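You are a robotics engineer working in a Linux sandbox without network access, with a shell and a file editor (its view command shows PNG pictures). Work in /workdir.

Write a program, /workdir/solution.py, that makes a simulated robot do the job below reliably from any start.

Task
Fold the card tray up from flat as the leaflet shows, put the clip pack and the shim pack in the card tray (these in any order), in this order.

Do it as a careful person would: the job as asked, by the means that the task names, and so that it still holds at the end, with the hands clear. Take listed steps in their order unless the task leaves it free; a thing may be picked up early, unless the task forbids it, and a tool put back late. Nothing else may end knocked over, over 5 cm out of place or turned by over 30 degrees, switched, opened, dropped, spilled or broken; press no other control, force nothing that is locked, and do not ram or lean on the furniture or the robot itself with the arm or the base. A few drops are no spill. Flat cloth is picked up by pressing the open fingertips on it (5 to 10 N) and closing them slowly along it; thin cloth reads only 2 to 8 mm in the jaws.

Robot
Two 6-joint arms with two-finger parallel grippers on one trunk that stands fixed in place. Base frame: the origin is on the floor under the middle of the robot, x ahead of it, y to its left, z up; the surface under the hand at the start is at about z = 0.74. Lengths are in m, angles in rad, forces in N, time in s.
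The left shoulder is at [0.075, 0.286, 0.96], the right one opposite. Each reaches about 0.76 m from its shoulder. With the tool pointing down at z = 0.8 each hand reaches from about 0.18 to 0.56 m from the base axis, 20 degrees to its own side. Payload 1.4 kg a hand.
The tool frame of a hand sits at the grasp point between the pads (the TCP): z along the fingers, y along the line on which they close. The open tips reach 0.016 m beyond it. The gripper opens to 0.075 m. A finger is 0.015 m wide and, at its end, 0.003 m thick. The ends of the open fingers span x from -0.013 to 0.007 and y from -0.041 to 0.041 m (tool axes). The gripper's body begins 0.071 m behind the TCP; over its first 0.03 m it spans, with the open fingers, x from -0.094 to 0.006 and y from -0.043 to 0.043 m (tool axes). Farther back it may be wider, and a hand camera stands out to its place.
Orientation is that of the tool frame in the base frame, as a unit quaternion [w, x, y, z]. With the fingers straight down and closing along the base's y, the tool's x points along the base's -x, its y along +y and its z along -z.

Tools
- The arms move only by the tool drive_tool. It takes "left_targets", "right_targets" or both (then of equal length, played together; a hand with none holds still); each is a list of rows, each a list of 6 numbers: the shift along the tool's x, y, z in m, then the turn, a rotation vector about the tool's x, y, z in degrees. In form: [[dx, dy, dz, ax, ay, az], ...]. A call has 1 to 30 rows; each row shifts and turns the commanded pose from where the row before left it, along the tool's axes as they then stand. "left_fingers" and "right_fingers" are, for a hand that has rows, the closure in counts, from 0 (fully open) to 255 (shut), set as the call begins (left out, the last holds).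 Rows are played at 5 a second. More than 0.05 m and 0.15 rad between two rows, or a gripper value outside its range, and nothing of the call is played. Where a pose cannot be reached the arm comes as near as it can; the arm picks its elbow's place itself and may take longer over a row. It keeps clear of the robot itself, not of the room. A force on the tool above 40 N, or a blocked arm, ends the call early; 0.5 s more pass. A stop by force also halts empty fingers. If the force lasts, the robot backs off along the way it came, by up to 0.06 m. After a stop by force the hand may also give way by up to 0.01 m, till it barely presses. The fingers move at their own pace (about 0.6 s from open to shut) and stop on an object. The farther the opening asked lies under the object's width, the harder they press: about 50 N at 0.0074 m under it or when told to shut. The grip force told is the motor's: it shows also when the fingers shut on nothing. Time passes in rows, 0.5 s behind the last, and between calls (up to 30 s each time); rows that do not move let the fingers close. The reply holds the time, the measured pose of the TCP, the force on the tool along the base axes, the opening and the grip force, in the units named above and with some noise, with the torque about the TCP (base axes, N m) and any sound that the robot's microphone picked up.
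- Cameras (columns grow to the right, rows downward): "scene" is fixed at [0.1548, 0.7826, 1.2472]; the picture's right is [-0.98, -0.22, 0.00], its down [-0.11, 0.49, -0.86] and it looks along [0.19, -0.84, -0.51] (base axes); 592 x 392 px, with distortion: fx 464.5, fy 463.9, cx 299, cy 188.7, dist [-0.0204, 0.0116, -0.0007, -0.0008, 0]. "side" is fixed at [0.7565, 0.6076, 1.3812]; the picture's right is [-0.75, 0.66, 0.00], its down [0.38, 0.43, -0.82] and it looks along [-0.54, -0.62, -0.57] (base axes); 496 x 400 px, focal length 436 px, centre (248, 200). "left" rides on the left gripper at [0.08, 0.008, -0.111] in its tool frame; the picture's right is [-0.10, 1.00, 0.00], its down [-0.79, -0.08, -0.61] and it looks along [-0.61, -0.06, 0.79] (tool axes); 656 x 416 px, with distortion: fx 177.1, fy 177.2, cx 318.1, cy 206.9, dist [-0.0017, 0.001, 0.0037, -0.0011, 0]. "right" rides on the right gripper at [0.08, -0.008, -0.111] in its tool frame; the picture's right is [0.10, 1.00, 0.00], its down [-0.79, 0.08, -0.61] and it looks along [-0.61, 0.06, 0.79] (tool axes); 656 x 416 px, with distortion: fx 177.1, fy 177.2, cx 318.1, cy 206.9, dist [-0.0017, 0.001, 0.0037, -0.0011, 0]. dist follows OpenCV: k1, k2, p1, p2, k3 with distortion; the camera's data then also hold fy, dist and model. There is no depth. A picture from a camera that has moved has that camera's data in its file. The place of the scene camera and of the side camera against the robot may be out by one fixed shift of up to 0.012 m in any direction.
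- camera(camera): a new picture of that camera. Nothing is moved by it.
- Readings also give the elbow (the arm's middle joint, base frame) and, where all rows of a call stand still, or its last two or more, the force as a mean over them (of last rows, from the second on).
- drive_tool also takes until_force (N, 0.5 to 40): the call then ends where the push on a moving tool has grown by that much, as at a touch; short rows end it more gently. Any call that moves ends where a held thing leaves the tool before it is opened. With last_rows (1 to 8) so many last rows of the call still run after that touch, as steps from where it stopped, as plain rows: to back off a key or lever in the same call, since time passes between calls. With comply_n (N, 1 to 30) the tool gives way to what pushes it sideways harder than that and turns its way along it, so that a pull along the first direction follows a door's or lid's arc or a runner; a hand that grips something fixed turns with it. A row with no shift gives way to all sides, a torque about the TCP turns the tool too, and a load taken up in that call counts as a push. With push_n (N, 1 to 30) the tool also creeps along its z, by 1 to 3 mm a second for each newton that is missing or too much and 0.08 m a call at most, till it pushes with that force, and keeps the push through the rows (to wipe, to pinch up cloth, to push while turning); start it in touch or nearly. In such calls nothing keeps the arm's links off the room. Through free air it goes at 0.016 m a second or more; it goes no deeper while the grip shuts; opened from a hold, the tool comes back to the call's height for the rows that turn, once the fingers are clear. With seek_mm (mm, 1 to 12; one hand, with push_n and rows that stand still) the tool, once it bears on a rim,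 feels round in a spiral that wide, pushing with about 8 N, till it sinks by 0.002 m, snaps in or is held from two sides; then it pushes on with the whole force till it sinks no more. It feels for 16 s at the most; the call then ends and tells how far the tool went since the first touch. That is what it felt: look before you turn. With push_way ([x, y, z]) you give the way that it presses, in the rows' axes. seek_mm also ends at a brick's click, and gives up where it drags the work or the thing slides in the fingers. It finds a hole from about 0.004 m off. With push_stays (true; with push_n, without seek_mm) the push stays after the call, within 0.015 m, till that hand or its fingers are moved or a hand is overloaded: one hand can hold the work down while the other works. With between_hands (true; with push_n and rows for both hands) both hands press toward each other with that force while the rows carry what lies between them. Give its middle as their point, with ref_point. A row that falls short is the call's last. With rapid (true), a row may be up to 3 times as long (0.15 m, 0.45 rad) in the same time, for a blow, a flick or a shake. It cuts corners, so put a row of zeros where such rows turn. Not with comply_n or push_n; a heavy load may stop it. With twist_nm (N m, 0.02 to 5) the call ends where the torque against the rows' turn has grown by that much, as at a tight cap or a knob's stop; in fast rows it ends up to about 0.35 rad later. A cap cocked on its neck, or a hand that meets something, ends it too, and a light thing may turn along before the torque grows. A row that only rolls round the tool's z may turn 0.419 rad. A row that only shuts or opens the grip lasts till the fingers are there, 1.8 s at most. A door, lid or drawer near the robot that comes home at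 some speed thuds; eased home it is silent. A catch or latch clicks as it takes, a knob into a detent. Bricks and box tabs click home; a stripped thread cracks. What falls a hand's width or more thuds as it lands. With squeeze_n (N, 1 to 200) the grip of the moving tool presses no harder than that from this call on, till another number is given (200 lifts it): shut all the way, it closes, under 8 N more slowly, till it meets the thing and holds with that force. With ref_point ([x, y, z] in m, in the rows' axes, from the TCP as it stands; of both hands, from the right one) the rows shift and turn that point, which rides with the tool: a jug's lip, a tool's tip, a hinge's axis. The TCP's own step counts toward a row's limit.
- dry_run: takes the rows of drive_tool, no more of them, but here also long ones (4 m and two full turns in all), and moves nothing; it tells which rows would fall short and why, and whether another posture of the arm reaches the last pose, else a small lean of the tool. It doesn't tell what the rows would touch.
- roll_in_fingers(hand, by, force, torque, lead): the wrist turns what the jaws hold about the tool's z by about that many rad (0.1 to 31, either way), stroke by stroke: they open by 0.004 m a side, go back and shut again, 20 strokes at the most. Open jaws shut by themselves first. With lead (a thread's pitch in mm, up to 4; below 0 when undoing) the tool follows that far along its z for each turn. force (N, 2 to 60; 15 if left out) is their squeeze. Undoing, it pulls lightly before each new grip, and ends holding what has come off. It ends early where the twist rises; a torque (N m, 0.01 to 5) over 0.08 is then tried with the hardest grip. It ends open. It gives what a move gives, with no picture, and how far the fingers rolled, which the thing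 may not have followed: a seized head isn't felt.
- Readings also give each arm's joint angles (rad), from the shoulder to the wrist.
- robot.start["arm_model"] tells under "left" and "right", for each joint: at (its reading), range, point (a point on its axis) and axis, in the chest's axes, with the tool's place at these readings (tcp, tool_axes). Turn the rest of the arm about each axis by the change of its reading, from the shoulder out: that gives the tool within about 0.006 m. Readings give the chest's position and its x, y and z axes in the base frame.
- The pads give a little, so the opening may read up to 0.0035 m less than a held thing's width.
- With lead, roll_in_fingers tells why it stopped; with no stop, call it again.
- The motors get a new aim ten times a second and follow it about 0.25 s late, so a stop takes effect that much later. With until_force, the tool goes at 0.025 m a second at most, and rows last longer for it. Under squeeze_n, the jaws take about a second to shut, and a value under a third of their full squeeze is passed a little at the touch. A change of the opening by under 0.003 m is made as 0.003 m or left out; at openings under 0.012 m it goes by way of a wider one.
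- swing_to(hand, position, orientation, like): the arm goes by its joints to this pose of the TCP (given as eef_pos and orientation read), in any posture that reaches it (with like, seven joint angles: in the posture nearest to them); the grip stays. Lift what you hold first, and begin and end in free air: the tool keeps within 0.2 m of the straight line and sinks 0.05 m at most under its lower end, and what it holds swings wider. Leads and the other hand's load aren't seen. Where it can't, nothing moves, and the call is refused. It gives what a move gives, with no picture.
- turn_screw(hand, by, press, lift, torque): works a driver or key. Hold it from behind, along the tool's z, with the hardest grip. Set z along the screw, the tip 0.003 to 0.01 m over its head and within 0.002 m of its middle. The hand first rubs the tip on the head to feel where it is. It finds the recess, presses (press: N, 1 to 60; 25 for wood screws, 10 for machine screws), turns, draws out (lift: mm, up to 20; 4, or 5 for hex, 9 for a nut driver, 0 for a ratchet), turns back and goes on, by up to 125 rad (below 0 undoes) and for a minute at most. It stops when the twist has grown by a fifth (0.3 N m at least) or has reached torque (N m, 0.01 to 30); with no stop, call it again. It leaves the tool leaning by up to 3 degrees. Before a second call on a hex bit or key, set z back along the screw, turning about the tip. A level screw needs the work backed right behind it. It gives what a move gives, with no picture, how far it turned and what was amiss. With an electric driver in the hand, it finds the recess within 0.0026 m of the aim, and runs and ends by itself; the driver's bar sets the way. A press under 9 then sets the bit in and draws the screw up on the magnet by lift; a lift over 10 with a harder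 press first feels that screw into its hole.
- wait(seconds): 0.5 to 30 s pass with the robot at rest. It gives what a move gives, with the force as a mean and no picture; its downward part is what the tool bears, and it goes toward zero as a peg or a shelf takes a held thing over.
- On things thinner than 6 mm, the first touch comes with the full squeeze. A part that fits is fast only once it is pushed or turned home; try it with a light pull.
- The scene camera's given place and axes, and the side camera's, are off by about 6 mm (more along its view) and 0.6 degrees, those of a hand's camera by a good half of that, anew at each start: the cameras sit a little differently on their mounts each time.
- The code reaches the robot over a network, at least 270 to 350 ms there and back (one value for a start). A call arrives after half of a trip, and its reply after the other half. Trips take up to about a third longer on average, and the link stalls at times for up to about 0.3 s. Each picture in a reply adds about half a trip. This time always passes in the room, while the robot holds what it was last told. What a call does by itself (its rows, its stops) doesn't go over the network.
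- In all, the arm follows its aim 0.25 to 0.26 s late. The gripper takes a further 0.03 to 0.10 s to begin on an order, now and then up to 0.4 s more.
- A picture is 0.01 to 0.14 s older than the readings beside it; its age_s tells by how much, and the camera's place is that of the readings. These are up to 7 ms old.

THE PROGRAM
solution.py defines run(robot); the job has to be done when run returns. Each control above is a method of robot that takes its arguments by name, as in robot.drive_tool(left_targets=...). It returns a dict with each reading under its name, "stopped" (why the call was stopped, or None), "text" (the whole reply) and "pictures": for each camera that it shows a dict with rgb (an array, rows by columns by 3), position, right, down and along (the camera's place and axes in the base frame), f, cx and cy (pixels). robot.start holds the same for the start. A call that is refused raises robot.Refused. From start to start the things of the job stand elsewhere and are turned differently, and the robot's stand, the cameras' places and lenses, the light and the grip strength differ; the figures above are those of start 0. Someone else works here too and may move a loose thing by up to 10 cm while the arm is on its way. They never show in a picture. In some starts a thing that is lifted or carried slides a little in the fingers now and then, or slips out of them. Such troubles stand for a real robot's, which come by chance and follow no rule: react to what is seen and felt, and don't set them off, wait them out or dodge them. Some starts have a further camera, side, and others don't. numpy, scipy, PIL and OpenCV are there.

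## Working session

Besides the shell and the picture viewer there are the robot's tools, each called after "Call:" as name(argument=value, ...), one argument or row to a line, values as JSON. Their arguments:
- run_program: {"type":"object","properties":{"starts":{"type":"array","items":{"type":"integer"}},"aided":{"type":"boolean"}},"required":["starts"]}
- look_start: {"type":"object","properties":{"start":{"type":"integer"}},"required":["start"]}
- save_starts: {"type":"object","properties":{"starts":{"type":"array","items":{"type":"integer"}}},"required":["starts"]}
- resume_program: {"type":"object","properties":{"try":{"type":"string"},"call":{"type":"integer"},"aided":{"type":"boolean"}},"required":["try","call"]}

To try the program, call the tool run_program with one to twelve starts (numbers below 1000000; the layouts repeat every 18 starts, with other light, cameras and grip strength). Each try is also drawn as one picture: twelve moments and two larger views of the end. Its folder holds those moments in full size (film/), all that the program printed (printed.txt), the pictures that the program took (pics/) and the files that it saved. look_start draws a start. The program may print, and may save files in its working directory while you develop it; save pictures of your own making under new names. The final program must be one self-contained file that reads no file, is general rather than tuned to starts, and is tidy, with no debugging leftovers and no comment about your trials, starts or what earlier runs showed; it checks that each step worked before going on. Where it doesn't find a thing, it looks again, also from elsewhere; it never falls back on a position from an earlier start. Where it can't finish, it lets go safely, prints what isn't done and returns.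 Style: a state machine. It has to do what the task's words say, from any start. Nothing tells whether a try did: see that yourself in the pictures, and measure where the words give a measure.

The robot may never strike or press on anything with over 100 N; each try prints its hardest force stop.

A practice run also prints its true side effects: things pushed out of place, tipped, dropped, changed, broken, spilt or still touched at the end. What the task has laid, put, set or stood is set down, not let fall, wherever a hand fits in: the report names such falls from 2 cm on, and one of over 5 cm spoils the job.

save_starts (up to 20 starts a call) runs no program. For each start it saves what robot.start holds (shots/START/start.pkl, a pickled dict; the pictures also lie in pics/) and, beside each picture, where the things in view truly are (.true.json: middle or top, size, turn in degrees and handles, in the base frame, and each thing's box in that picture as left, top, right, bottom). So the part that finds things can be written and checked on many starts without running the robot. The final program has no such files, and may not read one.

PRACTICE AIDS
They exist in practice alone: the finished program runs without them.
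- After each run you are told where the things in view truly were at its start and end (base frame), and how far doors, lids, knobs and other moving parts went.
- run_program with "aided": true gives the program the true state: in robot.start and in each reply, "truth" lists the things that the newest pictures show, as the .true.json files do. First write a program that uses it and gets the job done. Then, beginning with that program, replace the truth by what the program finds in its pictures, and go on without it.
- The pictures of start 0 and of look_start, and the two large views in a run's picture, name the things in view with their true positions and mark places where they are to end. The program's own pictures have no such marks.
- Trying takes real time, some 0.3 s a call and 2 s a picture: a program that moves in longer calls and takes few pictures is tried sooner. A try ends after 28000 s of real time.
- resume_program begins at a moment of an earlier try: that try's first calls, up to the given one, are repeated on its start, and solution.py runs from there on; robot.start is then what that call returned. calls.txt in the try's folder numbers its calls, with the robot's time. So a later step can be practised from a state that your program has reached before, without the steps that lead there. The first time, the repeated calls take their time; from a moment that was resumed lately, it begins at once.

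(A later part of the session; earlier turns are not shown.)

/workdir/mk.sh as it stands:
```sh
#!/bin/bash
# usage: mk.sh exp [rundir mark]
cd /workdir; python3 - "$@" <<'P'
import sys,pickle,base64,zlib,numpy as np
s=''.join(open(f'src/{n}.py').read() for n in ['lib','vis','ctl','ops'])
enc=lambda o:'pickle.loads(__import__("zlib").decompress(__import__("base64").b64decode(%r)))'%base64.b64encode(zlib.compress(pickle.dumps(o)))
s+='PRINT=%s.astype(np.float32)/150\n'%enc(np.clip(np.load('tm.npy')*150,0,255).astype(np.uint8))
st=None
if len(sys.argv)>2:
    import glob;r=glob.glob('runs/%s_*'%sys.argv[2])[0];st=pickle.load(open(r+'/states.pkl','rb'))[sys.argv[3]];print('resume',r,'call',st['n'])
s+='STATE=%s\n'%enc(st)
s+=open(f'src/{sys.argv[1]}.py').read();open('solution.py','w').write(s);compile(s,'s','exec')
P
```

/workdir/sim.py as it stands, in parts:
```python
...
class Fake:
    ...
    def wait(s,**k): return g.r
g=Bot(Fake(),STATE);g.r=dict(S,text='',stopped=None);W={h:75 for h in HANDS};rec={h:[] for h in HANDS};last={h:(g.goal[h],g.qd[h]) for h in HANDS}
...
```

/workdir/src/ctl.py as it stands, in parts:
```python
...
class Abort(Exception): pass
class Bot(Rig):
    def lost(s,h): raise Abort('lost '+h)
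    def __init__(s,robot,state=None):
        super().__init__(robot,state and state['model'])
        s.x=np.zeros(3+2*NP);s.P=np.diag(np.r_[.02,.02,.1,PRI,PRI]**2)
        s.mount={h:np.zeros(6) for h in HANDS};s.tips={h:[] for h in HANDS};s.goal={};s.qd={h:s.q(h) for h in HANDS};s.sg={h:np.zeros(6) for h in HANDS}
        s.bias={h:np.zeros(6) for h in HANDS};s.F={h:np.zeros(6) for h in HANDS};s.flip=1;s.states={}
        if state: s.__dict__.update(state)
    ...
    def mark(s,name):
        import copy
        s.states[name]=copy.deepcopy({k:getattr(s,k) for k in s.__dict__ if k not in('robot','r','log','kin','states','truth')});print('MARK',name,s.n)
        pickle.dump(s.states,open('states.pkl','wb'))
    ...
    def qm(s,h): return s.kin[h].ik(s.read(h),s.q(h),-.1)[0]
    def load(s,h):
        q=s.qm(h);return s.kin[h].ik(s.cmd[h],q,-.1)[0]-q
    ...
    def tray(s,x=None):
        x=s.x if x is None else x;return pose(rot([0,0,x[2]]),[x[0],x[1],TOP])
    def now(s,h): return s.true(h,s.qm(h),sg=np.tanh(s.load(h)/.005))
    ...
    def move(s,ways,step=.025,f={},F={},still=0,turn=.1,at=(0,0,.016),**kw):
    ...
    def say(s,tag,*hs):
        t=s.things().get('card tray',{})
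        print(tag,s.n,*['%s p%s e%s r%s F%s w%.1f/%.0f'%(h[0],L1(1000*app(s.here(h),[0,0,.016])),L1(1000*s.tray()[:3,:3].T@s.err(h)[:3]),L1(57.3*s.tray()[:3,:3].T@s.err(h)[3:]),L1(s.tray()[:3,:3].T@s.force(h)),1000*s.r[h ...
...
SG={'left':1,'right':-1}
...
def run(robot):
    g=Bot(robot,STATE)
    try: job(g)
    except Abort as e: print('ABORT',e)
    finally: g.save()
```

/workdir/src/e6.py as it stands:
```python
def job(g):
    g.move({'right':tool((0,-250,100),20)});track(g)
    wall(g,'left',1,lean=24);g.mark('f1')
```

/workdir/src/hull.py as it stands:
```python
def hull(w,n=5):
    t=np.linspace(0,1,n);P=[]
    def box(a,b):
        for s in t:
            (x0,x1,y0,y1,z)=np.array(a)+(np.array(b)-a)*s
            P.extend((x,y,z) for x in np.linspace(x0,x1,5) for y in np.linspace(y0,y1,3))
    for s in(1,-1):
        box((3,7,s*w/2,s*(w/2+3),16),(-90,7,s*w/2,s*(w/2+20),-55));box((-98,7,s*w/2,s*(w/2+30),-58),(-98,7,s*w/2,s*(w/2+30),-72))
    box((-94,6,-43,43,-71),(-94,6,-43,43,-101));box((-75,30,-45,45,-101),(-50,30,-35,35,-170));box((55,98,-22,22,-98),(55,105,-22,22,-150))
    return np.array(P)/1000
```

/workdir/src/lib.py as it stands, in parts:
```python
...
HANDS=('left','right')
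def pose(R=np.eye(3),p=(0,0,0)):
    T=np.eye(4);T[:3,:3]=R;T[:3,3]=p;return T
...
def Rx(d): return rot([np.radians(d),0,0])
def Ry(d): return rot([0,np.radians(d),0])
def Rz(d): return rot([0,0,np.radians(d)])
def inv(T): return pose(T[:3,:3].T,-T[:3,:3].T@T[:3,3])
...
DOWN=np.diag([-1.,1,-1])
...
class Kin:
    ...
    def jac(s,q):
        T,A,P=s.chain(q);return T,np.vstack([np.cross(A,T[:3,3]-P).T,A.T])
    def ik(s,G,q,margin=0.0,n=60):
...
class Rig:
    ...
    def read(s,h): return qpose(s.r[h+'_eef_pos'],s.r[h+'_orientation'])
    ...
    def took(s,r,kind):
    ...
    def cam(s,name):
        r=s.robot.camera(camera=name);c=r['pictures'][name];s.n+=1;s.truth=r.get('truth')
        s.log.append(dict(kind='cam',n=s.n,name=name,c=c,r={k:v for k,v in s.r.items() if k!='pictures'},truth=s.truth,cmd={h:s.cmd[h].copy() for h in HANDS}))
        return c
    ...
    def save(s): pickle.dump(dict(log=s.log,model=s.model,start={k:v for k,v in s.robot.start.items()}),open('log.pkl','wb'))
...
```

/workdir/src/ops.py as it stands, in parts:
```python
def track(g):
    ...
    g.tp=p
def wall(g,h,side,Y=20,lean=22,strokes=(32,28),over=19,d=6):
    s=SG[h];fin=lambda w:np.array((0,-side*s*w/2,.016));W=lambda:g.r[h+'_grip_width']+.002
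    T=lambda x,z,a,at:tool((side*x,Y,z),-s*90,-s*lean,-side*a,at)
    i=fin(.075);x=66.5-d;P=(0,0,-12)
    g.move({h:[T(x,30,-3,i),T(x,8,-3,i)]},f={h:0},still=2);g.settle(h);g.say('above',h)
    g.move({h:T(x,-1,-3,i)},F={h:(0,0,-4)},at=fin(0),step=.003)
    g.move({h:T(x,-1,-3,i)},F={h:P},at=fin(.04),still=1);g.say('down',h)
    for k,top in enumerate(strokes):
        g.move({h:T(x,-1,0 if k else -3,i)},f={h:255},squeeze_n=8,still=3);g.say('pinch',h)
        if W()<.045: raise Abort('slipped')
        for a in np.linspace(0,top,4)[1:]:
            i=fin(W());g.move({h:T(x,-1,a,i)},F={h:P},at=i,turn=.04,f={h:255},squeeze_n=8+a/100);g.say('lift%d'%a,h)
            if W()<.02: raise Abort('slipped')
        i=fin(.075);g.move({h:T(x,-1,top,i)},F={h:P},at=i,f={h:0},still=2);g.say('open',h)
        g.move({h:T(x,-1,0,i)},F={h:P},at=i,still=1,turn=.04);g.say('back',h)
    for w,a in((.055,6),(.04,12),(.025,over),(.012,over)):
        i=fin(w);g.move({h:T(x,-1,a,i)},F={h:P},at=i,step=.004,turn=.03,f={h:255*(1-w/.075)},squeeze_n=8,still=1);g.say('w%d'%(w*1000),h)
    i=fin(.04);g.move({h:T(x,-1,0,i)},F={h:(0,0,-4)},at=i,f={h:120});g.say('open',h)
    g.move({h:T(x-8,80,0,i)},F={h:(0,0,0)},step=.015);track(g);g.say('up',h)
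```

```bash
cd /workdir && cat > scan1.py <<'E'
import pickle
exec(open('src/lib.py').read())
S=pickle.load(open('shots/6/start.pkl','rb'));k=Kin(S['arm_model']['left'],np.array([0,0,.96]));KP=np.array([80,80,80,10,10,10.])
def tool(p,yaw=0,rx=0,ry=0,at=(0,0,.016)):
    R=Ry(ry)@Rx(rx)@Rz(yaw)@DOWN;return pose(R,np.array(p)/1000-R@np.array(at))
for side in(1,-1):
  for xc in(.37,.40):
    for Y in(0,40,75):
      out=[]
      for lean in(-10,0,10,20):
        q=np.array([.55,1.0,1.3,.5,1.4,-1.0]);jm=9;dm=np.zeros(6)
        for a in(-3,6,15,25):
            at=np.array((0,-side*.035,.016));T=pose(p=[xc,0,.743])@tool((side*58,Y,0),-90,-lean,-side*a,at)
            q,e=k.ik(T,q,-.3);F=np.array([0,0,-24.]);dq=k.jac(q)[1].T@np.r_[F,np.cross(T[:3,:3]@at,F)]/KP
            for z in(q,q+dq): jm=min(jm,(z-k.rng[:,0]).min(),(k.rng[:,1]-z).min(),9 if e<1e-3 else -1)
            dm=np.maximum(dm,abs(dq))
        out.append('%3d: m%5.2f d2 %.2f d4 %.2f d5 %.2f'%(lean,jm,dm[1],dm[3],dm[4]))
      print(side,xc,'%2d'%Y,' |'.join(out))
E
python3 scan1.py
```

```text
1 0.37  0 -10: m-1.00 d2 0.14 d4 0.22 d5 0.19 |  0: m-1.00 d2 0.13 d4 0.50 d5 0.11 | 10: m 0.49 d2 0.14 d4 0.14 d5 0.09 | 20: m 0.72 d2 0.14 d4 0.21 d5 0.10
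1 0.37 40 -10: m-1.00 d2 0.13 d4 0.22 d5 0.19 |  0: m 0.37 d2 0.13 d4 0.16 d5 0.14 | 10: m 0.60 d2 0.13 d4 0.15 d5 0.09 | 20: m 0.78 d2 0.13 d4 0.21 d5 0.10
1 0.37 75 -10: m 0.26 d2 0.12 d4 0.22 d5 0.19 |  0: m 0.48 d2 0.12 d4 0.15 d5 0.14 | 10: m 0.66 d2 0.12 d4 0.15 d5 0.08 | 20: m 0.81 d2 0.12 d4 0.21 d5 0.09
1 0.4  0 -10: m-1.00 d2 0.14 d4 0.22 d5 0.19 |  0: m-1.00 d2 0.14 d4 0.15 d5 0.14 | 10: m-1.00 d2 0.14 d4 0.50 d5 0.07 | 20: m 0.57 d2 0.14 d4 0.21 d5 0.10
1 0.4 40 -10: m-1.00 d2 0.14 d4 0.46 d5 0.15 |  0: m-1.00 d2 0.13 d4 0.50 d5 0.11 | 10: m 0.44 d2 0.14 d4 0.15 d5 0.08 | 20: m 0.66 d2 0.14 d4 0.21 d5 0.09
1 0.4 75 -10: m-1.00 d2 0.13 d4 0.49 d5 0.14 |  0: m 0.32 d2 0.13 d4 0.15 d5 0.14 | 10: m 0.53 d2 0.13 d4 0.16 d5 0.08 | 20: m 0.70 d2 0.13 d4 0.21 d5 0.09
-1 0.37  0 -10: m 0.10 d2 0.11 d4 0.27 d5 0.18 |  0: m 0.33 d2 0.11 d4 0.20 d5 0.15 | 10: m 0.54 d2 0.11 d4 0.13 d5 0.10 | 20: m 0.75 d2 0.11 d4 0.16 d5 0.11
-1 0.37 40 -10: m 0.23 d2 0.10 d4 0.27 d5 0.18 |  0: m 0.42 d2 0.10 d4 0.21 d5 0.15 | 10: m 0.59 d2 0.10 d4 0.14 d5 0.10 | 20: m 0.74 d2 0.10 d4 0.16 d5 0.11
-1 0.37 75 -10: m 0.32 d2 0.10 d4 0.27 d5 0.19 |  0: m 0.47 d2 0.10 d4 0.21 d5 0.15 | 10: m 0.62 d2 0.10 d4 0.15 d5 0.10 | 20: m 0.63 d2 0.10 d4 0.16 d5 0.10
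-1 0.4  0 -10: m-0.05 d2 0.12 d4 0.27 d5 0.18 |  0: m 0.22 d2 0.12 d4 0.21 d5 0.15 | 10: m 0.44 d2 0.12 d4 0.14 d5 0.10 | 20: m 0.65 d2 0.12 d4 0.16 d5 0.11
-1 0.4 40 -10: m 0.13 d2 0.11 d4 0.27 d5 0.19 |  0: m 0.32 d2 0.11 d4 0.21 d5 0.15 | 10: m 0.50 d2 0.11 d4 0.15 d5 0.10 | 20: m 0.67 d2 0.11 d4 0.16 d5 0.11
-1 0.4 75 -10: m 0.23 d2 0.10 d4 0.27 d5 0.19 |  0: m 0.39 d2 0.10 d4 0.21 d5 0.15 | 10: m 0.53 d2 0.10 d4 0.15 d5 0.09 | 20: m 0.68 d2 0.10 d4 0.16 d5 0.10
```

```bash
cd /workdir && python3 - <<'E'
s=open('src/ops.py').read();s=s[:s.index('def wall')]
s+='''def wall(g,h,side,Y=70,lean=10,top=24,over=19,d=7):
    s=SG[h];fin=lambda w:np.array((0,-side*s*w/2,.016));W=lambda:g.r[h+'_grip_width']+.002
    T=lambda x,z,a,at:tool((side*x,s*Y,z),-s*90,-s*lean,-side*a,at)
    i=fin(.075);x=66.5-d;P=(0,0,-23)
    g.move({h:[T(x,30,-3,i),T(x,8,-3,i)]},f={h:0},still=2);g.say('above',h)
    g.move({h:T(x,-1,-3,i)},F={h:(0,0,-4)},at=fin(0),step=.003)
    g.move({h:T(x,-1,-3,i)},F={h:P},at=fin(.055),still=1);g.say('down',h)
    for k in range(5):
        g.move({h:T(x,-1,0 if k else -3,i)},f={h:255},squeeze_n=10,still=1);g.say('pinch',h)
        if W()<.04:
            if k: break
            raise Abort('slipped')
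        for a in(top/2,top):
            i=fin(W());g.move({h:T(x,-1,a,i)},F={h:P},at=i,turn=.04,f={h:255},squeeze_n=10+a/100);g.say('lift%d'%a,h)
        i=fin(.075);g.move({h:T(x,-1,top,i)},F={h:(0,0,-8)},at=i,f={h:0},still=2)
        g.move({h:T(x,-1,0,i)},F={h:(0,0,-8)},at=i,turn=.06);g.move({h:T(x,-1,0,i)},F={h:P},at=i);g.say('back',h)
    for w,a in((.02,6),(.01,over)):
        i=fin(w);g.move({h:T(x,-1,a,i)},F={h:(0,0,-15)},at=i,step=.004,turn=.04,f={h:255},squeeze_n=15+a,still=1);g.say('w%d'%(w*1000),h)
    i=fin(.04);g.move({h:T(x-8,-1,0,i)},F={h:(0,0,-4)},at=i,f={h:120});g.say('open',h)
    g.move({h:T(x-10,80,0,i)},F={h:(0,0,0)},step=.015);track(g);g.say('up',h)
'''
open('src/ops.py','w').write(s)
E
sed -i 's/,lean=24//' src/e6.py; ./mk.sh e6 014 cal; python3 sim.py
```

```text
resume runs/014_start6 call 30
done 68
```

Call:
resume_program(
  try="runs/014_start6",
  call=30,
  aided=true,
)

```text
start 6: the program ran to its end; ended at 159 s after 38 calls; force stops 0; side effects: none; picture: runs/026_start6/film.png
truly, at the start (base frame, m): card tray middle [0.438, -0.08, 0.741], turned -90.0 degrees; clip pack middle [0.43, 0.351, 0.753], turned -19.0 degrees; card tray inside top [0.442, -0.08, 0.743], turned -90.0 degrees; shim pack middle [0.593, -0.368, 0.751], turned -32.0 degrees; card tray right front ear middle [0.34, -0.214, 0.741], turned to 0.0 degrees (shut 90.0, open 0.0); card tray front wall middle [0.34, -0.079, 0.741], turned to 0.0 degrees (shut 90.0, open 0.0); card tray right outer wall middle [0.437, -0.22, 0.741], turned to 0.0 degrees (shut 90.0, open 0.0); card tray right wall top middle [0.437, -0.255, 0.741], turned to 0.0 degrees (shut 90.0, open 0.0); card tray right inner wall middle [0.437, -0.289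, 0.741], turned to 0.0 degrees (shut 90.0, open 0.0); card tray left front ear middle [0.342, 0.056, 0.741], turned to 0.0 degrees (shut 90.0, open 0.0); card tray right back ear middle [0.534, -0.215, 0.741], turned to 0.0 degrees (shut 90.0, open 0.0); card tray back wall middle [0.536, -0.08, 0.741], turned to 0.0 degrees (shut 90.0, open 0.0); card tray left outer wall middle [0.439, 0.06, 0.741], turned to 0.0 degrees (shut 90.0, open 0.0); card tray left wall top middle [0.439, 0.095, 0.741], turned to 0.0 degrees (shut 90.0, open 0.0); card tray left inner wall middle [0.439, 0.129, 0.741], turned to 0.0 degrees (shut 90.0, open 0.0); card tray left back ear middle [0.535, 0.054, 0.741], turned to 0.0 degrees (shut 90.0, open 0.0)
truly, at the end (base frame, m): card tray middle [0.384, -0.029, 0.741], turned -86.0 degrees; clip pack middle [0.43, 0.351, 0.753], turned -19.0 degrees; card tray inside top [0.388, -0.029, 0.743], turned -86.0 degrees; shim pack middle [0.593, -0.368, 0.751], turned -32.0 degrees; card tray left back ear middle [0.471, 0.112, 0.748], turned to 0.2 degrees (shut 90.0, open 0.0); card tray back wall middle [0.482, -0.023, 0.748], turned to 11.4 degrees (shut 90.0, open 0.0); card tray right inner wall middle [0.399, -0.238, 0.742], turned to -0.0 degrees (shut 90.0, open 0.0); card tray right wall top middle [0.396, -0.204, 0.742], turned to 0.0 degrees (shut 90.0, open 0.0); card tray left outer wall middle [0.374, 0.11, 0.742], turned to 0.6 degrees (shut 90.0, open 0.0); card tray right outer wall middle [0.394, -0.169, 0.742], turned to 0.2 degrees (shut 90.0, open 0.0); card tray left wall top middle [0.372, 0.145, 0.742], turned to -0.1 degrees (shut 90.0, open 0.0); card tray right back ear middle [0.49, -0.157, 0.747], turned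 to 0.0 degrees (shut 90.0, open 0.0); card tray left inner wall middle [0.37, 0.179, 0.742], turned to 0.1 degrees (shut 90.0, open 0.0); card tray right front ear middle [0.297, -0.171, 0.742], turned to 0.0 degrees (shut 90.0, open 0.0); card tray left front ear middle [0.278, 0.098, 0.742], turned to 0.1 degrees (shut 90.0, open 0.0); card tray front wall middle [0.286, -0.036, 0.742], turned to 0.1 degrees (shut 90.0, open 0.0)
truly, parts that move: card tray right front ear turns from 90 (shut) to 0 (open) degrees: 0 at the start, 0 to 0 on the way, 0 at the end; card tray front wall turns from 90 (shut) to 0 (open) degrees: 0 at the start, 0 to 0.1 on the way, 0.1 at the end; card tray right outer wall turns from 90 (shut) to 0 (open) degrees: 0 at the start, 0 to 0.3 on the way, 0.2 at the end; card tray right wall top turns from 90 (shut) to 0 (open) degrees: 0 at the start, 0 to 0.1 on the way, 0 at the end; card tray right inner wall turns from 90 (shut) to 0 (open) degrees: 0 at the start, 0 to 0 on the way, -0 at the end; card tray left front ear turns from 90 (shut) to 0 (open) degrees: 0 at the start, 0 to 0.1 on the way, 0.1 at the end; card tray right back ear turns from 90 (shut) to 0 (open) degrees: 0 at the start, 0 to 0 on the way, 0 at the end; card tray back wall turns from 90 (shut) to 0 (open) degrees: 0 at the start, 0 to 37 on the way, 11.4 at the end
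4.9 3.9 -2.9) r(1.6 -1.2 -0.8) F(0.1 0.1 23.3) w74.9/0 | b=8 (405, -26, 742, -89, 0)
pinch 41 l p(98.3 74.1 -4.7) e(1.3 3.7 -3.6) r(1.5 -0.1 -0.7) F(-2.3 1.2 22.7) w61.4/12 | b=8 (406, -26, 742, -89, 0)
lift12 42 l p(93.8 77.7 1.8) e(3.2 7.5 -3.7) r(0.7 -0.2 -0.1) F(4.3 -1.8 18.9) w61.0/10 | b=21 (406, -26, 742, -89, 0)
lift24 43 l p(89.2 78.9 4.9) e(1.2 8.8 -6.8) r(0.6 0.9 -0.2) F(5.7 -2.0 18.3) w60.6/7 | b=33 (406, -26, 741, -89, 0)
back 46 l p(104.8 74.9 -3.6) e(7.3 4.6 -2.6) r(1.0 -1.8 -0.8) F(-0.7 0.0 22.6) w74.4/0 | b=11 (406, -26, 742, -89, 0)
pinch 47 l p(99.1 75.6 -4.7) e(2.1 5.3 -3.7) r(0.9 -0.3 -0.6) F(2.2 -1.5 23.4) w61.0/11 | b=11 (406, -26, 742, -89, 0)
lift12 48 l p(94.2 77.6 1.9) e(3.8 7.4 -3.6) r(0.5 -0.4 -0.2) F(3.8 -1.2 19.3) w60.6/9 | b=25 (406, -26, 742, -89, 0)
lift24 49 l p(90.3 78.7 5.4) e(2.2 8.6 -6.3) r(0.6 0.1 0.0) F(5.9 -1.6 17.4) w58.6/14 | b=37 (407, -26, 742, -89, 0)
back 52 l p(105.6 72.7 -3.5) e(8.1 2.4 -2.4) r(1.2 -2.0 -0.9) F(-3.5 2.3 22.0) w74.4/0 | b=12 (406, -26, 742, -89, 0)
pinch 53 l p(100.0 73.2 -4.8) e(3.0 2.9 -3.8) r(1.1 -0.3 -0.8) F(-0.6 -0.3 23.3) w60.2/6 | LO=1 b=12 (407, -26, 745, -89, 3)
lift12 54 l p(95.5 75.6 2.5) e(5.4 5.5 -3.0) r(0.6 -0.7 -0.3) F(3.5 -0.9 19.4) w59.4/12 | LO=1 b=23 (407, -26, 742, -89, 0)
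lift24 55 l p(90.3 77.0 5.2) e(2.9 7.0 -6.3) r(0.2 0.5 -0.3) F(5.3 -2.1 17.3) w58.9/9 | LO=1 b=35 (408, -27, 741, -88, 0)
back 58 l p(104.1 71.0 -3.5) e(6.6 0.6 -2.4) r(1.2 -2.0 -1.1) F(1.8 0.5 22.9) w74.9/0 | LO=1 b=13 (406, -27, 743, -88, 1)
pinch 59 l p(98.3 71.2 -4.7) e(1.2 0.9 -3.6) r(1.1 -0.5 -1.1) F(0.2 -0.8 22.9) w60.5/6 | LO=1 b=12 (408, -27, 746, -88, 4)
lift12 60 l p(94.3 75.0 2.6) e(4.0 4.9 -3.0) r(0.3 -0.9 -0.4) F(3.5 -1.2 19.0) w59.5/12 | LO=1 b=22 (408, -27, 742, -88, 0)
lift24 61 l p(89.4 76.2 5.2) e(1.9 6.2 -6.2) r(0.1 0.3 -0.3) F(5.9 -1.6 17.4) w59.4/9 | LO=1 b=34 (408, -28, 741, -87, 0)
back 64 l p(104.2 70.8 -3.3) e(6.7 0.5 -2.2) r(1.2 -2.1 -1.1) F(-2.9 2.5 22.1) w74.9/0 | LO=1 b=13 (408, -28, 743, -87, 1)
w20 65 l p(92.9 74.3 3.9) e(22.4 4.5 3.7) r(-0.6 -4.0 0.8) F(5.5 -0.7 12.7) w55.8/16 | b=20 (405, -28, 742, -87, 0)
w10 66 l p(80.3 74.2 14.8) e(15.2 4.4 13.8) r(-0.9 -2.8 1.2) F(5.6 -0.5 14.3) w38.6/25 | b=35 (388, -27, 742, -88, 0)
open 67 l p(74.5 72.1 -1.1) e(2.7 1.8 -0.0) r(1.2 -1.2 -0.3) F(-5.5 3.5 3.5) w39.4/0 | LO=2 b=11 (390, -27, 753, -88, 10)
up 68 l p(96.2 68.0 76.1) e(0.3 1.4 -3.9) r(0.3 0.2 -0.5) F(-0.2 0.0 -2.1) w39.4/0 | LO=1 b=11 (384, -29, 741, -86, 0)
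MARK f1 68
```

```bash
cd /workdir && cat >> src/ops.py <<'E'
def hold(g,h,x,y,yaw=0,lean=10,P=20):
    s=SG[h];T=lambda z:tool((x,y,z),-s*yaw,-s*lean)
    g.move({h:[T(85),T(8)]},f={h:255},squeeze_n=20)
    g.move({h:T(-1)},F={h:(0,0,-4)},step=.003);g.move({h:T(-1)},F={h:(0,0,-P)},still=1);g.say('hold',h)
def unhold(g,h,z=85):
    T=inv(g.tray())@g.goal[h];g.move({h:pose(p=[0,0,.004])@T},F={h:(0,0,0)},step=.001);g.move({h:pose(p=[0,0,z/1000])@T},step=.02)
def plough(g,h,side,Y=60,lean=12):
    s=SG[h];o=np.array((0,side*s*.0375,.016))
    T=lambda x,z,a:tool((side*x,s*Y,z),-s*90,-s*lean,-side*a,o)
    g.move({h:[T(142,70,-8),T(142,1,-8)]},f={h:0},still=1);g.say('out',h)
    for x,z,a,f in((127,1,-8,4),(124,11,-8,4),(117,22,-8,4),(97,35,-8,3),(68,42,0,2.5),(53,42,8,3)):
        g.move({h:T(x,z,a)},F={h:(-side*f,0,0)},at=o,step=.005,still=2);g.say('pl',h)
    g.move({h:T(85,50,0)},F={h:(0,0,0)},step=.01);g.move({h:T(85,90,0)});track(g);g.say('up',h)
E
cat > src/e7.py <<'E'
def job(g):
    hold(g,'right',-30,-70,0);plough(g,'left',1);g.mark('f2');g.cam('side');g.cam('left')
E
./mk.sh e7 026 f1; python3 sim.py
```

```text
resume runs/026_start6 call 68
69 BAD ['right'] jl 0.517 jc 0.530 body 0.096 table 0.036 hh 0.010
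    UNREACH left 0.0503 [ 0.53  1.31  0.28  1.51  1.32 -1.02]
72 BAD ['left'] jl 0.063 jc 0.051 body 0.264 table 0.032 hh 0.011
73 BAD ['left'] jl 0.340 jc 0.324 body 0.234 table 0.032 hh 0.009
74 BAD ['left'] jl 0.398 jc 0.300 body 0.227 table 0.036 hh 0.012
done 80
```

```bash
cd /workdir && sed -i 's/def plough(g,h,side,Y=60,lean=12)/def plough(g,h,side,Y=60,lean=18)/; s/\[T(142,70,-8),T(142,1,-8)\]/[T(142,50,0),T(142,1,-8)]/; s/yaw=0,lean=10,P=20/yaw=0,lean=15,P=20/' src/ops.py; ./mk.sh e7 026 f1; python3 sim.py
```

```text
resume runs/026_start6 call 68
done 80
```

Call:
resume_program(
  try="runs/026_start6",
  call=68,
  aided=true,
)

```text
start 6: the program ran to its end; ended at 185 s after 14 calls; force stops 0; side effects: ct tray is still touched; picture: runs/027_start6/film.png
truly, at the start (base frame, m): card tray middle [0.438, -0.08, 0.741], turned -90.0 degrees; clip pack middle [0.43, 0.351, 0.753], turned -19.0 degrees; card tray inside top [0.442, -0.08, 0.743], turned -90.0 degrees; shim pack middle [0.593, -0.368, 0.751], turned -32.0 degrees; card tray right front ear middle [0.34, -0.214, 0.741], turned to 0.0 degrees (shut 90.0, open 0.0); card tray front wall middle [0.34, -0.079, 0.741], turned to 0.0 degrees (shut 90.0, open 0.0); card tray right outer wall middle [0.437, -0.22, 0.741], turned to 0.0 degrees (shut 90.0, open 0.0); card tray right wall top middle [0.437, -0.255, 0.741], turned to 0.0 degrees (shut 90.0, open 0.0); card tray right inner wall middle [0.437, -0.289, 0.741], turned to 0.0 degrees (shut 90.0, open 0.0); card tray left front ear middle [0.342, 0.056, 0.741], turned to 0.0 degrees (shut 90.0, open 0.0); card tray right back ear middle [0.534, -0.215, 0.741], turned to 0.0 degrees (shut 90.0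, open 0.0); card tray back wall middle [0.536, -0.08, 0.741], turned to 0.0 degrees (shut 90.0, open 0.0); card tray left outer wall middle [0.439, 0.06, 0.741], turned to 0.0 degrees (shut 90.0, open 0.0); card tray left wall top middle [0.439, 0.095, 0.741], turned to 0.0 degrees (shut 90.0, open 0.0); card tray left inner wall middle [0.439, 0.129, 0.741], turned to 0.0 degrees (shut 90.0, open 0.0); card tray left back ear middle [0.535, 0.054, 0.741], turned to 0.0 degrees (shut 90.0, open 0.0)
truly, at the end (base frame, m): card tray middle [0.364, -0.023, 0.741], turned -76.0 degrees; clip pack middle [0.43, 0.351, 0.753], turned -19.0 degrees; card tray inside top [0.368, -0.022, 0.743], turned -76.0 degrees; shim pack middle [0.593, -0.368, 0.751], turned -32.0 degrees; card tray right outer wall middle [0.398, -0.159, 0.742], turned to 0.1 degrees (shut 90.0, open 0.0); card tray right front ear middle [0.303, -0.177, 0.742], turned to 0.0 degrees (shut 90.0, open 0.0); card tray front wall middle [0.269, -0.047, 0.742], turned to 0.1 degrees (shut 90.0, open 0.0); card tray back wall middle [0.455, 0.0, 0.758], turned to 32.3 degrees (shut 90.0, open 0.0); card tray right wall top middle [0.407, -0.193, 0.742], turned to 0.0 degrees (shut 90.0, open 0.0); card tray left back ear middle [0.421, 0.13, 0.758], turned to 0.2 degrees (shut 90.0, open 0.0); card tray right inner wall middle [0.415, -0.226, 0.742], turned to -0.0 degrees (shut 90.0, open 0.0); card tray right back ear middle [0.486, -0.132, 0.758], turned to 0.0 degrees (shut 90.0, open 0.0); card tray left outer wall middle [0.331, 0.113, 0.742], turned to 0.0 degrees (shut 90.0, open 0.0); card tray left wall top middle [0.322, 0.147, 0.742], turned to -0.1 degrees (shut 90.0, open 0.0); card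 tray left inner wall middle [0.314, 0.18, 0.742], turned to 0.1 degrees (shut 90.0, open 0.0); card tray left front ear middle [0.238, 0.085, 0.742], turned to 0.1 degrees (shut 90.0, open 0.0)
truly, parts that move: card tray right front ear turns from 90 (shut) to 0 (open) degrees: 0 at the start, 0 to 0 on the way, 0 at the end; card tray front wall turns from 90 (shut) to 0 (open) degrees: 0 at the start, 0 to 0.1 on the way, 0.1 at the end; card tray right outer wall turns from 90 (shut) to 0 (open) degrees: 0 at the start, 0 to 0.3 on the way, 0.1 at the end; card tray right wall top turns from 90 (shut) to 0 (open) degrees: 0 at the start, 0 to 0.1 on the way, 0 at the end; card tray right inner wall turns from 90 (shut) to 0 (open) degrees: 0 at the start, 0 to 0 on the way, -0 at the end; card tray left front ear turns from 90 (shut) to 0 (open) degrees: 0 at the start, 0 to 0.1 on the way, 0.1 at the end; card tray right back ear turns from 90 (shut) to 0 (open) degrees: 0 at the start, 0 to 0 on the way, 0 at the end; card tray back wall turns from 90 (shut) to 0 (open) degrees: 0 at the start, 0 to 66.8 on the way, 32.3 at the end
hold 71 r p(-30.1 -74.4 -1.1) e(-0.1 -4.3 -0.0) r(-0.5 -0.1 -0.3) F(-0.4 -2.2 24.7) w0.0/0 | LO=1 b=11 (384, -29, 741, -86, 0)
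out 72 l p(102.3 59.5 4.7) e(-2.5 -0.6 -1.5) r(0.6 0.2 -0.6) F(-6.6 3.3 0.9) w75.0/0 | LO=1 b=11 (384, -29, 741, -86, 0)
pl 73 l p(89.0 64.2 4.2) e(-0.6 4.2 -2.1) r(0.1 1.3 0.8) F(10.8 -3.3 -0.6) w75.0/0 | LO=1 b=11 (384, -29, 741, -86, 0)
pl 74 l p(85.8 65.1 12.1) e(-0.8 5.1 -4.1) r(0.3 1.5 0.7) F(11.0 -2.9 -1.7) w75.0/0 | LO=0 b=19 (384, -29, 741, -86, 0)
pl 75 l p(77.2 70.2 19.9) e(-2.3 10.0 -7.4) r(1.0 2.2 1.4) F(11.1 -2.2 -2.1) w75.0/0 | b=25 (379, -27, 741, -84, 0)
pl 76 l p(63.8 76.3 29.6) e(4.1 15.9 -10.5) r(2.1 1.3 2.1) F(11.3 -1.4 -2.8) w75.0/0 | b=35 (374, -26, 741, -81, 0)
pl 77 l p(40.7 83.3 36.4) e(9.9 22.3 -5.3) r(3.7 -0.4 2.9) F(9.8 0.3 -1.3) w75.0/0 | b=50 (365, -23, 741, -76, 0)
pl 78 l p(27.1 81.0 39.2) e(10.6 20.0 2.6) r(3.1 -1.3 3.3) F(8.6 0.9 1.1) w75.0/0 | b=67 (364, -23, 741, -76, 0)
up 80 l p(74.2 36.2 90.0) e(-1.0 -3.5 -0.0) r(-0.2 -0.3 -0.9) F(0.2 -0.1 -1.2) w75.0/0 | b=32 (364, -23, 741, -76, 0)
MARK f2 80
```

```bash
cd /workdir && cat > src/e8.py <<'E'
def job(g):
    unhold(g,'right');g.move({'right':tool((0,-200,100),20)});track(g)
    h='left';side=1;s=1;Y=40;lean=12
    fin=lambda w:np.array((0,-side*s*w/2,.016))
    T=lambda x,z,a,at:tool((side*x,s*Y,z),-s*90,-s*lean,-side*a,at)
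    i=fin(.075);x=58
    def cyc(over,t):
        i=fin(.075)
        g.move({h:[T(x,80,0,i),T(x,5,0,i)]},f={h:0});g.move({h:T(x,-1,0,i)},F={h:(0,0,-10)},at=i,step=.002);g.say('down',h)
        for w in(.055,.035,.015,.003):
            i=fin(w);g.move({h:T(x+(.075-w)*80,-1,0,i)},F={h:(0,0,-10)},at=i,step=.004,f={h:255*(1-w/.075)},squeeze_n=40,still=1);g.say('w%d'%(w*1000),h)
        g.move({h:T(65,0,over,i)},F={h:(0,0,-10)},at=i,f={h:255},turn=.06,still=2);g.say('over',h)
        if t: g.took(g.robot.wait(seconds=t),'wait');g.say('held',h)
        g.move({h:T(65,3,0,i)},F={h:(0,0,0)},turn=.08);g.move({h:T(58,5,0,fin(.075))},f={h:0},still=2);g.say('open',h)
        g.took(g.robot.wait(seconds=5),'wait');g.say('later',h)
        g.move({h:T(x,80,0,fin(.075))});track(g)
    cyc(0,0);g.mark('a');cyc(0,25);g.mark('b');cyc(30,0);g.mark('c');g.cam('side')
E
./mk.sh e8 027 f2; python3 sim.py
```

```text
resume runs/027_start6 call 80
done 113
```

Call:
resume_program(
  try="runs/027_start6",
  call=80,
  aided=true,
)

```text
start 6: the program ran to its end; ended at 201 s after 9 calls; force stops 0; side effects: ct tray back is still touched; picture: runs/028_start6/film.png
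truly, at the start (base frame, m): card tray middle [0.438, -0.08, 0.741], turned -90.0 degrees; clip pack middle [0.43, 0.351, 0.753], turned -19.0 degrees; card tray inside top [0.442, -0.08, 0.743], turned -90.0 degrees; shim pack middle [0.593, -0.368, 0.751], turned -32.0 degrees; card tray right front ear middle [0.34, -0.214, 0.741], turned to 0.0 degrees (shut 90.0, open 0.0); card tray front wall middle [0.34, -0.079, 0.741], turned to 0.0 degrees (shut 90.0, open 0.0); card tray right outer wall middle [0.437, -0.22, 0.741], turned to 0.0 degrees (shut 90.0, open 0.0); card tray right wall top middle [0.437, -0.255, 0.741], turned to 0.0 degrees (shut 90.0, open 0.0); card tray right inner wall middle [0.437, -0.289, 0.741], turned to 0.0 degrees (shut 90.0, open 0.0); card tray left front ear middle [0.342, 0.056, 0.741], turned to 0.0 degrees (shut 90.0, open 0.0); card tray right back ear middle [0.534, -0.215, 0.741], turned to 0.0 degrees (shut 90.0, open 0.0); card tray back wall middle [0.536, -0.08, 0.741], turned to 0.0 degrees (shut 90.0, open 0.0); card tray left outer wall middle [0.439, 0.06, 0.741], turned to 0.0 degrees (shut 90.0, open 0.0); card tray left wall top middle [0.439, 0.095, 0.741], turned to 0.0 degrees (shut 90.0, open 0.0); card tray left inner wall middle [0.439, 0.129, 0.741], turned to 0.0 degrees (shut 90.0, open 0.0); card tray left back ear middle [0.535, 0.054, 0.741], turned to 0.0 degrees (shut 90.0, open 0.0)
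truly, at the end (base frame, m): card tray middle [0.357, -0.025, 0.741], turned -75.0 degrees; clip pack middle [0.43, 0.351, 0.753], turned -19.0 degrees; card tray inside top [0.361, -0.024, 0.743], turned -75.0 degrees; shim pack middle [0.593, -0.368, 0.751], turned -32.0 degrees; card tray back wall middle [0.424, -0.007, 0.773], turned to 85.1 degrees (shut 90.0, open 0.0); card tray left back ear middle [0.388, 0.123, 0.772], turned to 0.2 degrees (shut 90.0, open 0.0); card tray left outer wall middle [0.32, 0.11, 0.742], turned to 0.0 degrees (shut 90.0, open 0.0); card tray right inner wall middle [0.413, -0.227, 0.742], turned to -0.0 degrees (shut 90.0, open 0.0); card tray right wall top middle [0.404, -0.194, 0.742], turned to 0.0 degrees (shut 90.0, open 0.0); card tray right back ear middle [0.46, -0.137, 0.772], turned to -0.0 degrees (shut 90.0, open 0.0); card tray right outer wall middle [0.394, -0.16, 0.742], turned to 0.0 degrees (shut 90.0, open 0.0); card tray left wall top middle [0.311, 0.143, 0.742], turned to -0.1 degrees (shut 90.0, open 0.0); card tray right front ear middle [0.3, -0.181, 0.742], turned to 0.0 degrees (shut 90.0, open 0.0); card tray left inner wall middle [0.302, 0.176, 0.742], turned to 0.1 degrees (shut 90.0, open 0.0); card tray front wall middle [0.263, -0.051, 0.742], turned to 0.0 degrees (shut 90.0, open 0.0); card tray left front ear middle [0.228, 0.079, 0.742], turned to -0.0 degrees (shut 90.0, open 0.0)
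truly, parts that move: card tray right front ear turns from 90 (shut) to 0 (open) degrees: 0 at the start, 0 to 0.1 on the way, 0 at the end; card tray front wall turns from 90 (shut) to 0 (open) degrees: 0 at the start, 0 to 0.1 on the way, 0 at the end; card tray right outer wall turns from 90 (shut) to 0 (open) degrees: 0 at the start, 0 to 0.2 on the way, 0 at the end; card tray right wall top turns from 90 (shut) to 0 (open) degrees: 0 at the start, 0 to 0 on the way, 0 at the end; card tray right inner wall turns from 90 (shut) to 0 (open) degrees: 0 at the start, 0 to 0 on the way, -0 at the end; card tray left front ear turns from 90 (shut) to 0 (open) degrees: 0 at the start, 0 to 0.1 on the way, -0 at the end; card tray right back ear turns from 90 (shut) to 0 (open) degrees: 0 at the start, 0 to 0 on the way, -0 at the end; card tray back wall turns from 90 (shut) to 0 (open) degrees: 0 at the start, 0 to 85.1 on the way, 85.1 at the end
down 85 l p(90.8 38.6 -2.4) e(-4.6 -1.5 -1.4) r(0.4 0.2 -0.4) F(1.0 0.2 13.0) w75.0/0 | b=32 (364, -23, 741, -76, 0)
w55 86 l p(93.1 40.4 -1.1) e(5.8 0.5 -0.2) r(-0.5 -0.7 0.6) F(4.0 -3.3 8.3) w55.4/4 | b=33 (362, -24, 742, -76, 0)
w35 87 l p(92.7 39.6 7.9) e(13.3 -0.2 8.8) r(-1.0 -2.1 1.3) F(4.2 -2.0 10.6) w36.8/11 | b=44 (360, -25, 741, -76, 0)
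w15 88 l p(81.2 38.8 20.0) e(10.4 -1.0 21.0) r(-1.0 -1.7 1.3) F(2.4 -1.1 16.5) w15.7/13 | b=69 (360, -25, 741, -76, 0)
STOP 89 stopped in row 3 (left hand): the held thing left the tool; the commanded pose is now the measured one
ABORT lost left
```

```bash
cd /workdir && python3 - <<'E'
s=open('src/ctl.py').read()
s=s.replace("    def lost(s,h): raise Abort('lost '+h)\n","""    def lost(s,h):
        if s.r['stopped'] and ('(%s hand)'%h not in s.r['stopped']) and 'hand)' in s.r['stopped']: return
        s.sync(h)
        if not s.r['stopped'] or 'held thing' not in s.r['stopped']: raise Abort('lost '+h)
    def sync(s,h): s.cmd[h]=s.read(h);s.goal[h]=s.now(h);s.qd[h]=s.qm(h);s.F[h]=np.zeros(6);s.sg[h]=np.zeros(6)
""")
s=s.replace("    finally: g.save()","    finally: g.mark('end');g.save()")
open('src/ctl.py','w').write(s)
E
cat > src/e8.py <<'E'
def job(g):
    g.n=89
    for h in HANDS: g.sync(h)
    track(g);h='left';side=1;s=1;Y=40;lean=12
    def T(a,r=30,off=0):
        c,n=np.cos(np.radians(a)),np.sin(np.radians(a))
        return tool((side*(66.5+r*c+off*n),s*Y,-1.5+r*n-off*c),-s*90,-s*lean,-side*(a-90))
    def cyc(a,t):
        g.move({h:T(a)},f={h:255},squeeze_n=30,turn=.06,F={h:(0,0,-4)},step=.005,still=2);g.say('over',h)
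        if t: g.took(g.robot.wait(seconds=t),'wait');g.say('held',h)
        g.move({h:T(80)},turn=.08,F={h:(0,0,0)});g.move({h:T(80)},f={h:0},still=2);g.say('open',h)
        g.took(g.robot.wait(seconds=5),'wait');track(g);g.say('later',h)
    g.move({h:T(88)},f={h:0},still=3);g.say('open',h)
    cyc(90,0);cyc(90,25);g.mark('b');cyc(110,0);cyc(125,0);g.mark('c');g.cam('side')
E
./mk.sh e8 027 f2; python3 sim.py
```

```text
resume runs/027_start6 call 80
97 BAD ['left'] jl 0.655 jc 0.669 body 0.141 table 0.043 hh 0.003
98 BAD ['left'] jl 0.570 jc 0.557 body 0.161 table 0.047 hh 0.004
100 BAD ['left'] jl 0.653 jc 0.666 body 0.097 table 0.026 hh 0.003
101 BAD ['left'] jl 0.570 jc 0.557 body 0.116 table 0.030 hh 0.002
done 102
```

Call:
resume_program(
  try="runs/028_start6",
  call=89,
  aided=true,
)

```text
start 6: the program ran to its end; ended at 282 s after 19 calls; force stops 0; side effects: none; picture: runs/029_start6/film.png
truly, at the start (base frame, m): card tray middle [0.438, -0.08, 0.741], turned -90.0 degrees; clip pack middle [0.43, 0.351, 0.753], turned -19.0 degrees; card tray inside top [0.442, -0.08, 0.743], turned -90.0 degrees; shim pack middle [0.593, -0.368, 0.751], turned -32.0 degrees; card tray right front ear middle [0.34, -0.214, 0.741], turned to 0.0 degrees (shut 90.0, open 0.0); card tray front wall middle [0.34, -0.079, 0.741], turned to 0.0 degrees (shut 90.0, open 0.0); card tray right outer wall middle [0.437, -0.22, 0.741], turned to 0.0 degrees (shut 90.0, open 0.0); card tray right wall top middle [0.437, -0.255, 0.741], turned to 0.0 degrees (shut 90.0, open 0.0); card tray right inner wall middle [0.437, -0.289, 0.741], turned to 0.0 degrees (shut 90.0, open 0.0); card tray left front ear middle [0.342, 0.056, 0.741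], turned to 0.0 degrees (shut 90.0, open 0.0); card tray right back ear middle [0.534, -0.215, 0.741], turned to 0.0 degrees (shut 90.0, open 0.0); card tray back wall middle [0.536, -0.08, 0.741], turned to 0.0 degrees (shut 90.0, open 0.0); card tray left outer wall middle [0.439, 0.06, 0.741], turned to 0.0 degrees (shut 90.0, open 0.0); card tray left wall top middle [0.439, 0.095, 0.741], turned to 0.0 degrees (shut 90.0, open 0.0); card tray left inner wall middle [0.439, 0.129, 0.741], turned to 0.0 degrees (shut 90.0, open 0.0); card tray left back ear middle [0.535, 0.054, 0.741], turned to 0.0 degrees (shut 90.0, open 0.0)
truly, at the end (base frame, m): card tray middle [0.317, -0.098, 0.742], turned -69.0 degrees; clip pack middle [0.43, 0.351, 0.753], turned -19.0 degrees; card tray inside top [0.32, -0.097, 0.743], turned -69.0 degrees; shim pack middle [0.593, -0.368, 0.751], turned -32.0 degrees; card tray left back ear middle [0.344, 0.056, 0.768], turned to 0.2 degrees (shut 90.0, open 0.0); card tray back wall middle [0.392, -0.07, 0.77], turned to 63.0 degrees (shut 90.0, open 0.0); card tray right back ear middle [0.44, -0.196, 0.768], turned to -0.0 degrees (shut 90.0, open 0.0); card tray left outer wall middle [0.267, 0.033, 0.742], turned to 0.0 degrees (shut 90.0, open 0.0); card tray right outer wall middle [0.366, -0.229, 0.742], turned to 0.1 degrees (shut 90.0, open 0.0); card tray right wall top middle [0.379, -0.262, 0.742], turned to 0.0 degrees (shut 90.0, open 0.0); card tray left wall top middle [0.254, 0.065, 0.742], turned to -0.1 degrees (shut 90.0, open 0.0); card tray right inner wall middle [0.391, -0.294, 0.742], turned to 0.0 degrees (shut 90.0, open 0.0); card tray left inner wall middle [0.242, 0.097, 0.742], turned to 0.1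 degrees (shut 90.0, open 0.0); card tray right front ear middle [0.274, -0.259, 0.742], turned to 0.4 degrees (shut 90.0, open 0.0); card tray left front ear middle [0.178, -0.007, 0.741], turned to -0.2 degrees (shut 90.0, open 0.0); card tray front wall middle [0.225, -0.133, 0.741], turned to -0.2 degrees (shut 90.0, open 0.0)
truly, parts that move: card tray right front ear turns from 90 (shut) to 0 (open) degrees: 0 at the start, 0 to 0.4 on the way, 0.4 at the end; card tray front wall turns from 90 (shut) to 0 (open) degrees: 0 at the start, -0.2 to 0.1 on the way, -0.2 at the end; card tray right outer wall turns from 90 (shut) to 0 (open) degrees: 0 at the start, -0.1 to 0.1 on the way, 0.1 at the end; card tray right wall top turns from 90 (shut) to 0 (open) degrees: 0 at the start, 0 to 0.1 on the way, 0 at the end; card tray right inner wall turns from 90 (shut) to 0 (open) degrees: 0 at the start, 0 to 0.1 on the way, 0 at the end; card tray left front ear turns from 90 (shut) to 0 (open) degrees: 0 at the start, -0.2 to 0.1 on the way, -0.2 at the end; card tray right back ear turns from 90 (shut) to 0 (open) degrees: 0 at the start, 0 to 0 on the way, -0 at the end; card tray back wall turns from 90 (shut) to 0 (open) degrees: 0 at the start, 0 to 119.4 on the way, 63 at the end
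open 90 l p(66.5 43.0 27.1) e(-1.0 2.8 -1.3) r(0.7 0.3 0.2) F(-0.4 0.5 -2.5) w75.0/0 | b=44 (342, -30, 742, -75, 0)
over 91 l p(63.3 51.1 13.8) e(-2.8 10.6 -14.6) r(1.7 1.3 0.8) F(3.4 -3.2 -1.3) w45.1/0 | b=43 (329, -34, 742, -72, 0)
open 93 l p(67.1 34.0 34.0) e(-4.4 -5.8 5.9) r(-1.0 0.6 -1.0) F(-0.7 0.3 2.5) w74.9/0 | b=44 (329, -38, 741, -75, 0)
later 94 l p(97.4 40.1 33.4) e(-4.2 -5.3 5.2) r(-1.0 0.6 -1.0) F(-0.4 -0.4 1.7) w74.9/0 | b=44 (329, -38, 741, -75, 0)
over 95 l p(53.5 46.6 27.0) e(-12.3 6.3 -1.5) r(1.2 2.6 0.1) F(2.3 -2.7 2.3) w10.2/9 | b=71 (299, -49, 741, -76, 0)
held 96 l p(50.7 46.4 28.6) e(-15.0 6.0 0.2) r(1.2 2.9 0.0) F(0.6 -1.3 4.6) w2.4/30 | b=85 (309, -48, 741, -74, 0)
open 98 l p(64.2 41.3 27.6) e(-7.3 1.0 -0.4) r(0.7 0.7 -0.8) F(-3.6 3.4 1.2) w75.0/0 | b=48 (310, -57, 742, -72, 0)
later 99 l p(90.9 49.9 27.4) e(-6.7 1.6 -0.6) r(0.7 0.7 -0.8) F(-2.5 2.3 1.0) w75.0/0 | b=48 (310, -57, 742, -72, 0)
MARK b 99
over 100 l p(46.6 48.0 24.4) e(-9.0 7.8 -2.0) r(1.0 2.4 -0.1) F(0.6 -2.4 4.5) w2.4/51 | b=106 (297, -67, 742, -72, 1)
open 102 l p(69.2 41.2 28.7) e(-2.4 1.1 0.6) r(0.3 0.1 -0.7) F(-2.3 2.8 1.2) w74.6/0 | b=54 (309, -74, 742, -71, 0)
later 103 l p(77.3 55.9 28.5) e(-1.8 1.5 0.4) r(0.3 0.1 -0.7) F(-1.9 1.8 1.1) w74.6/0 | b=54 (309, -74, 742, -71, 0)
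over 104 l p(41.5 53.0 10.3) e(-7.1 12.4 -12.2) r(2.4 3.1 -0.1) F(-0.1 0.0 5.1) w2.2/30 | b=119 (291, -91, 742, -73, 1)
open 106 l p(68.1 42.5 27.2) e(-3.5 2.3 -0.8) r(0.4 0.1 -0.8) F(-2.6 3.8 0.9) w74.9/0 | b=63 (317, -98, 742, -69, 0)
later 107 l p(71.3 65.5 27.1) e(-3.0 2.5 -0.9) r(0.4 0.1 -0.8) F(-2.1 3.0 0.8) w74.9/0 | b=63 (317, -98, 742, -69, 0)
MARK c 107
MARK end 108
```

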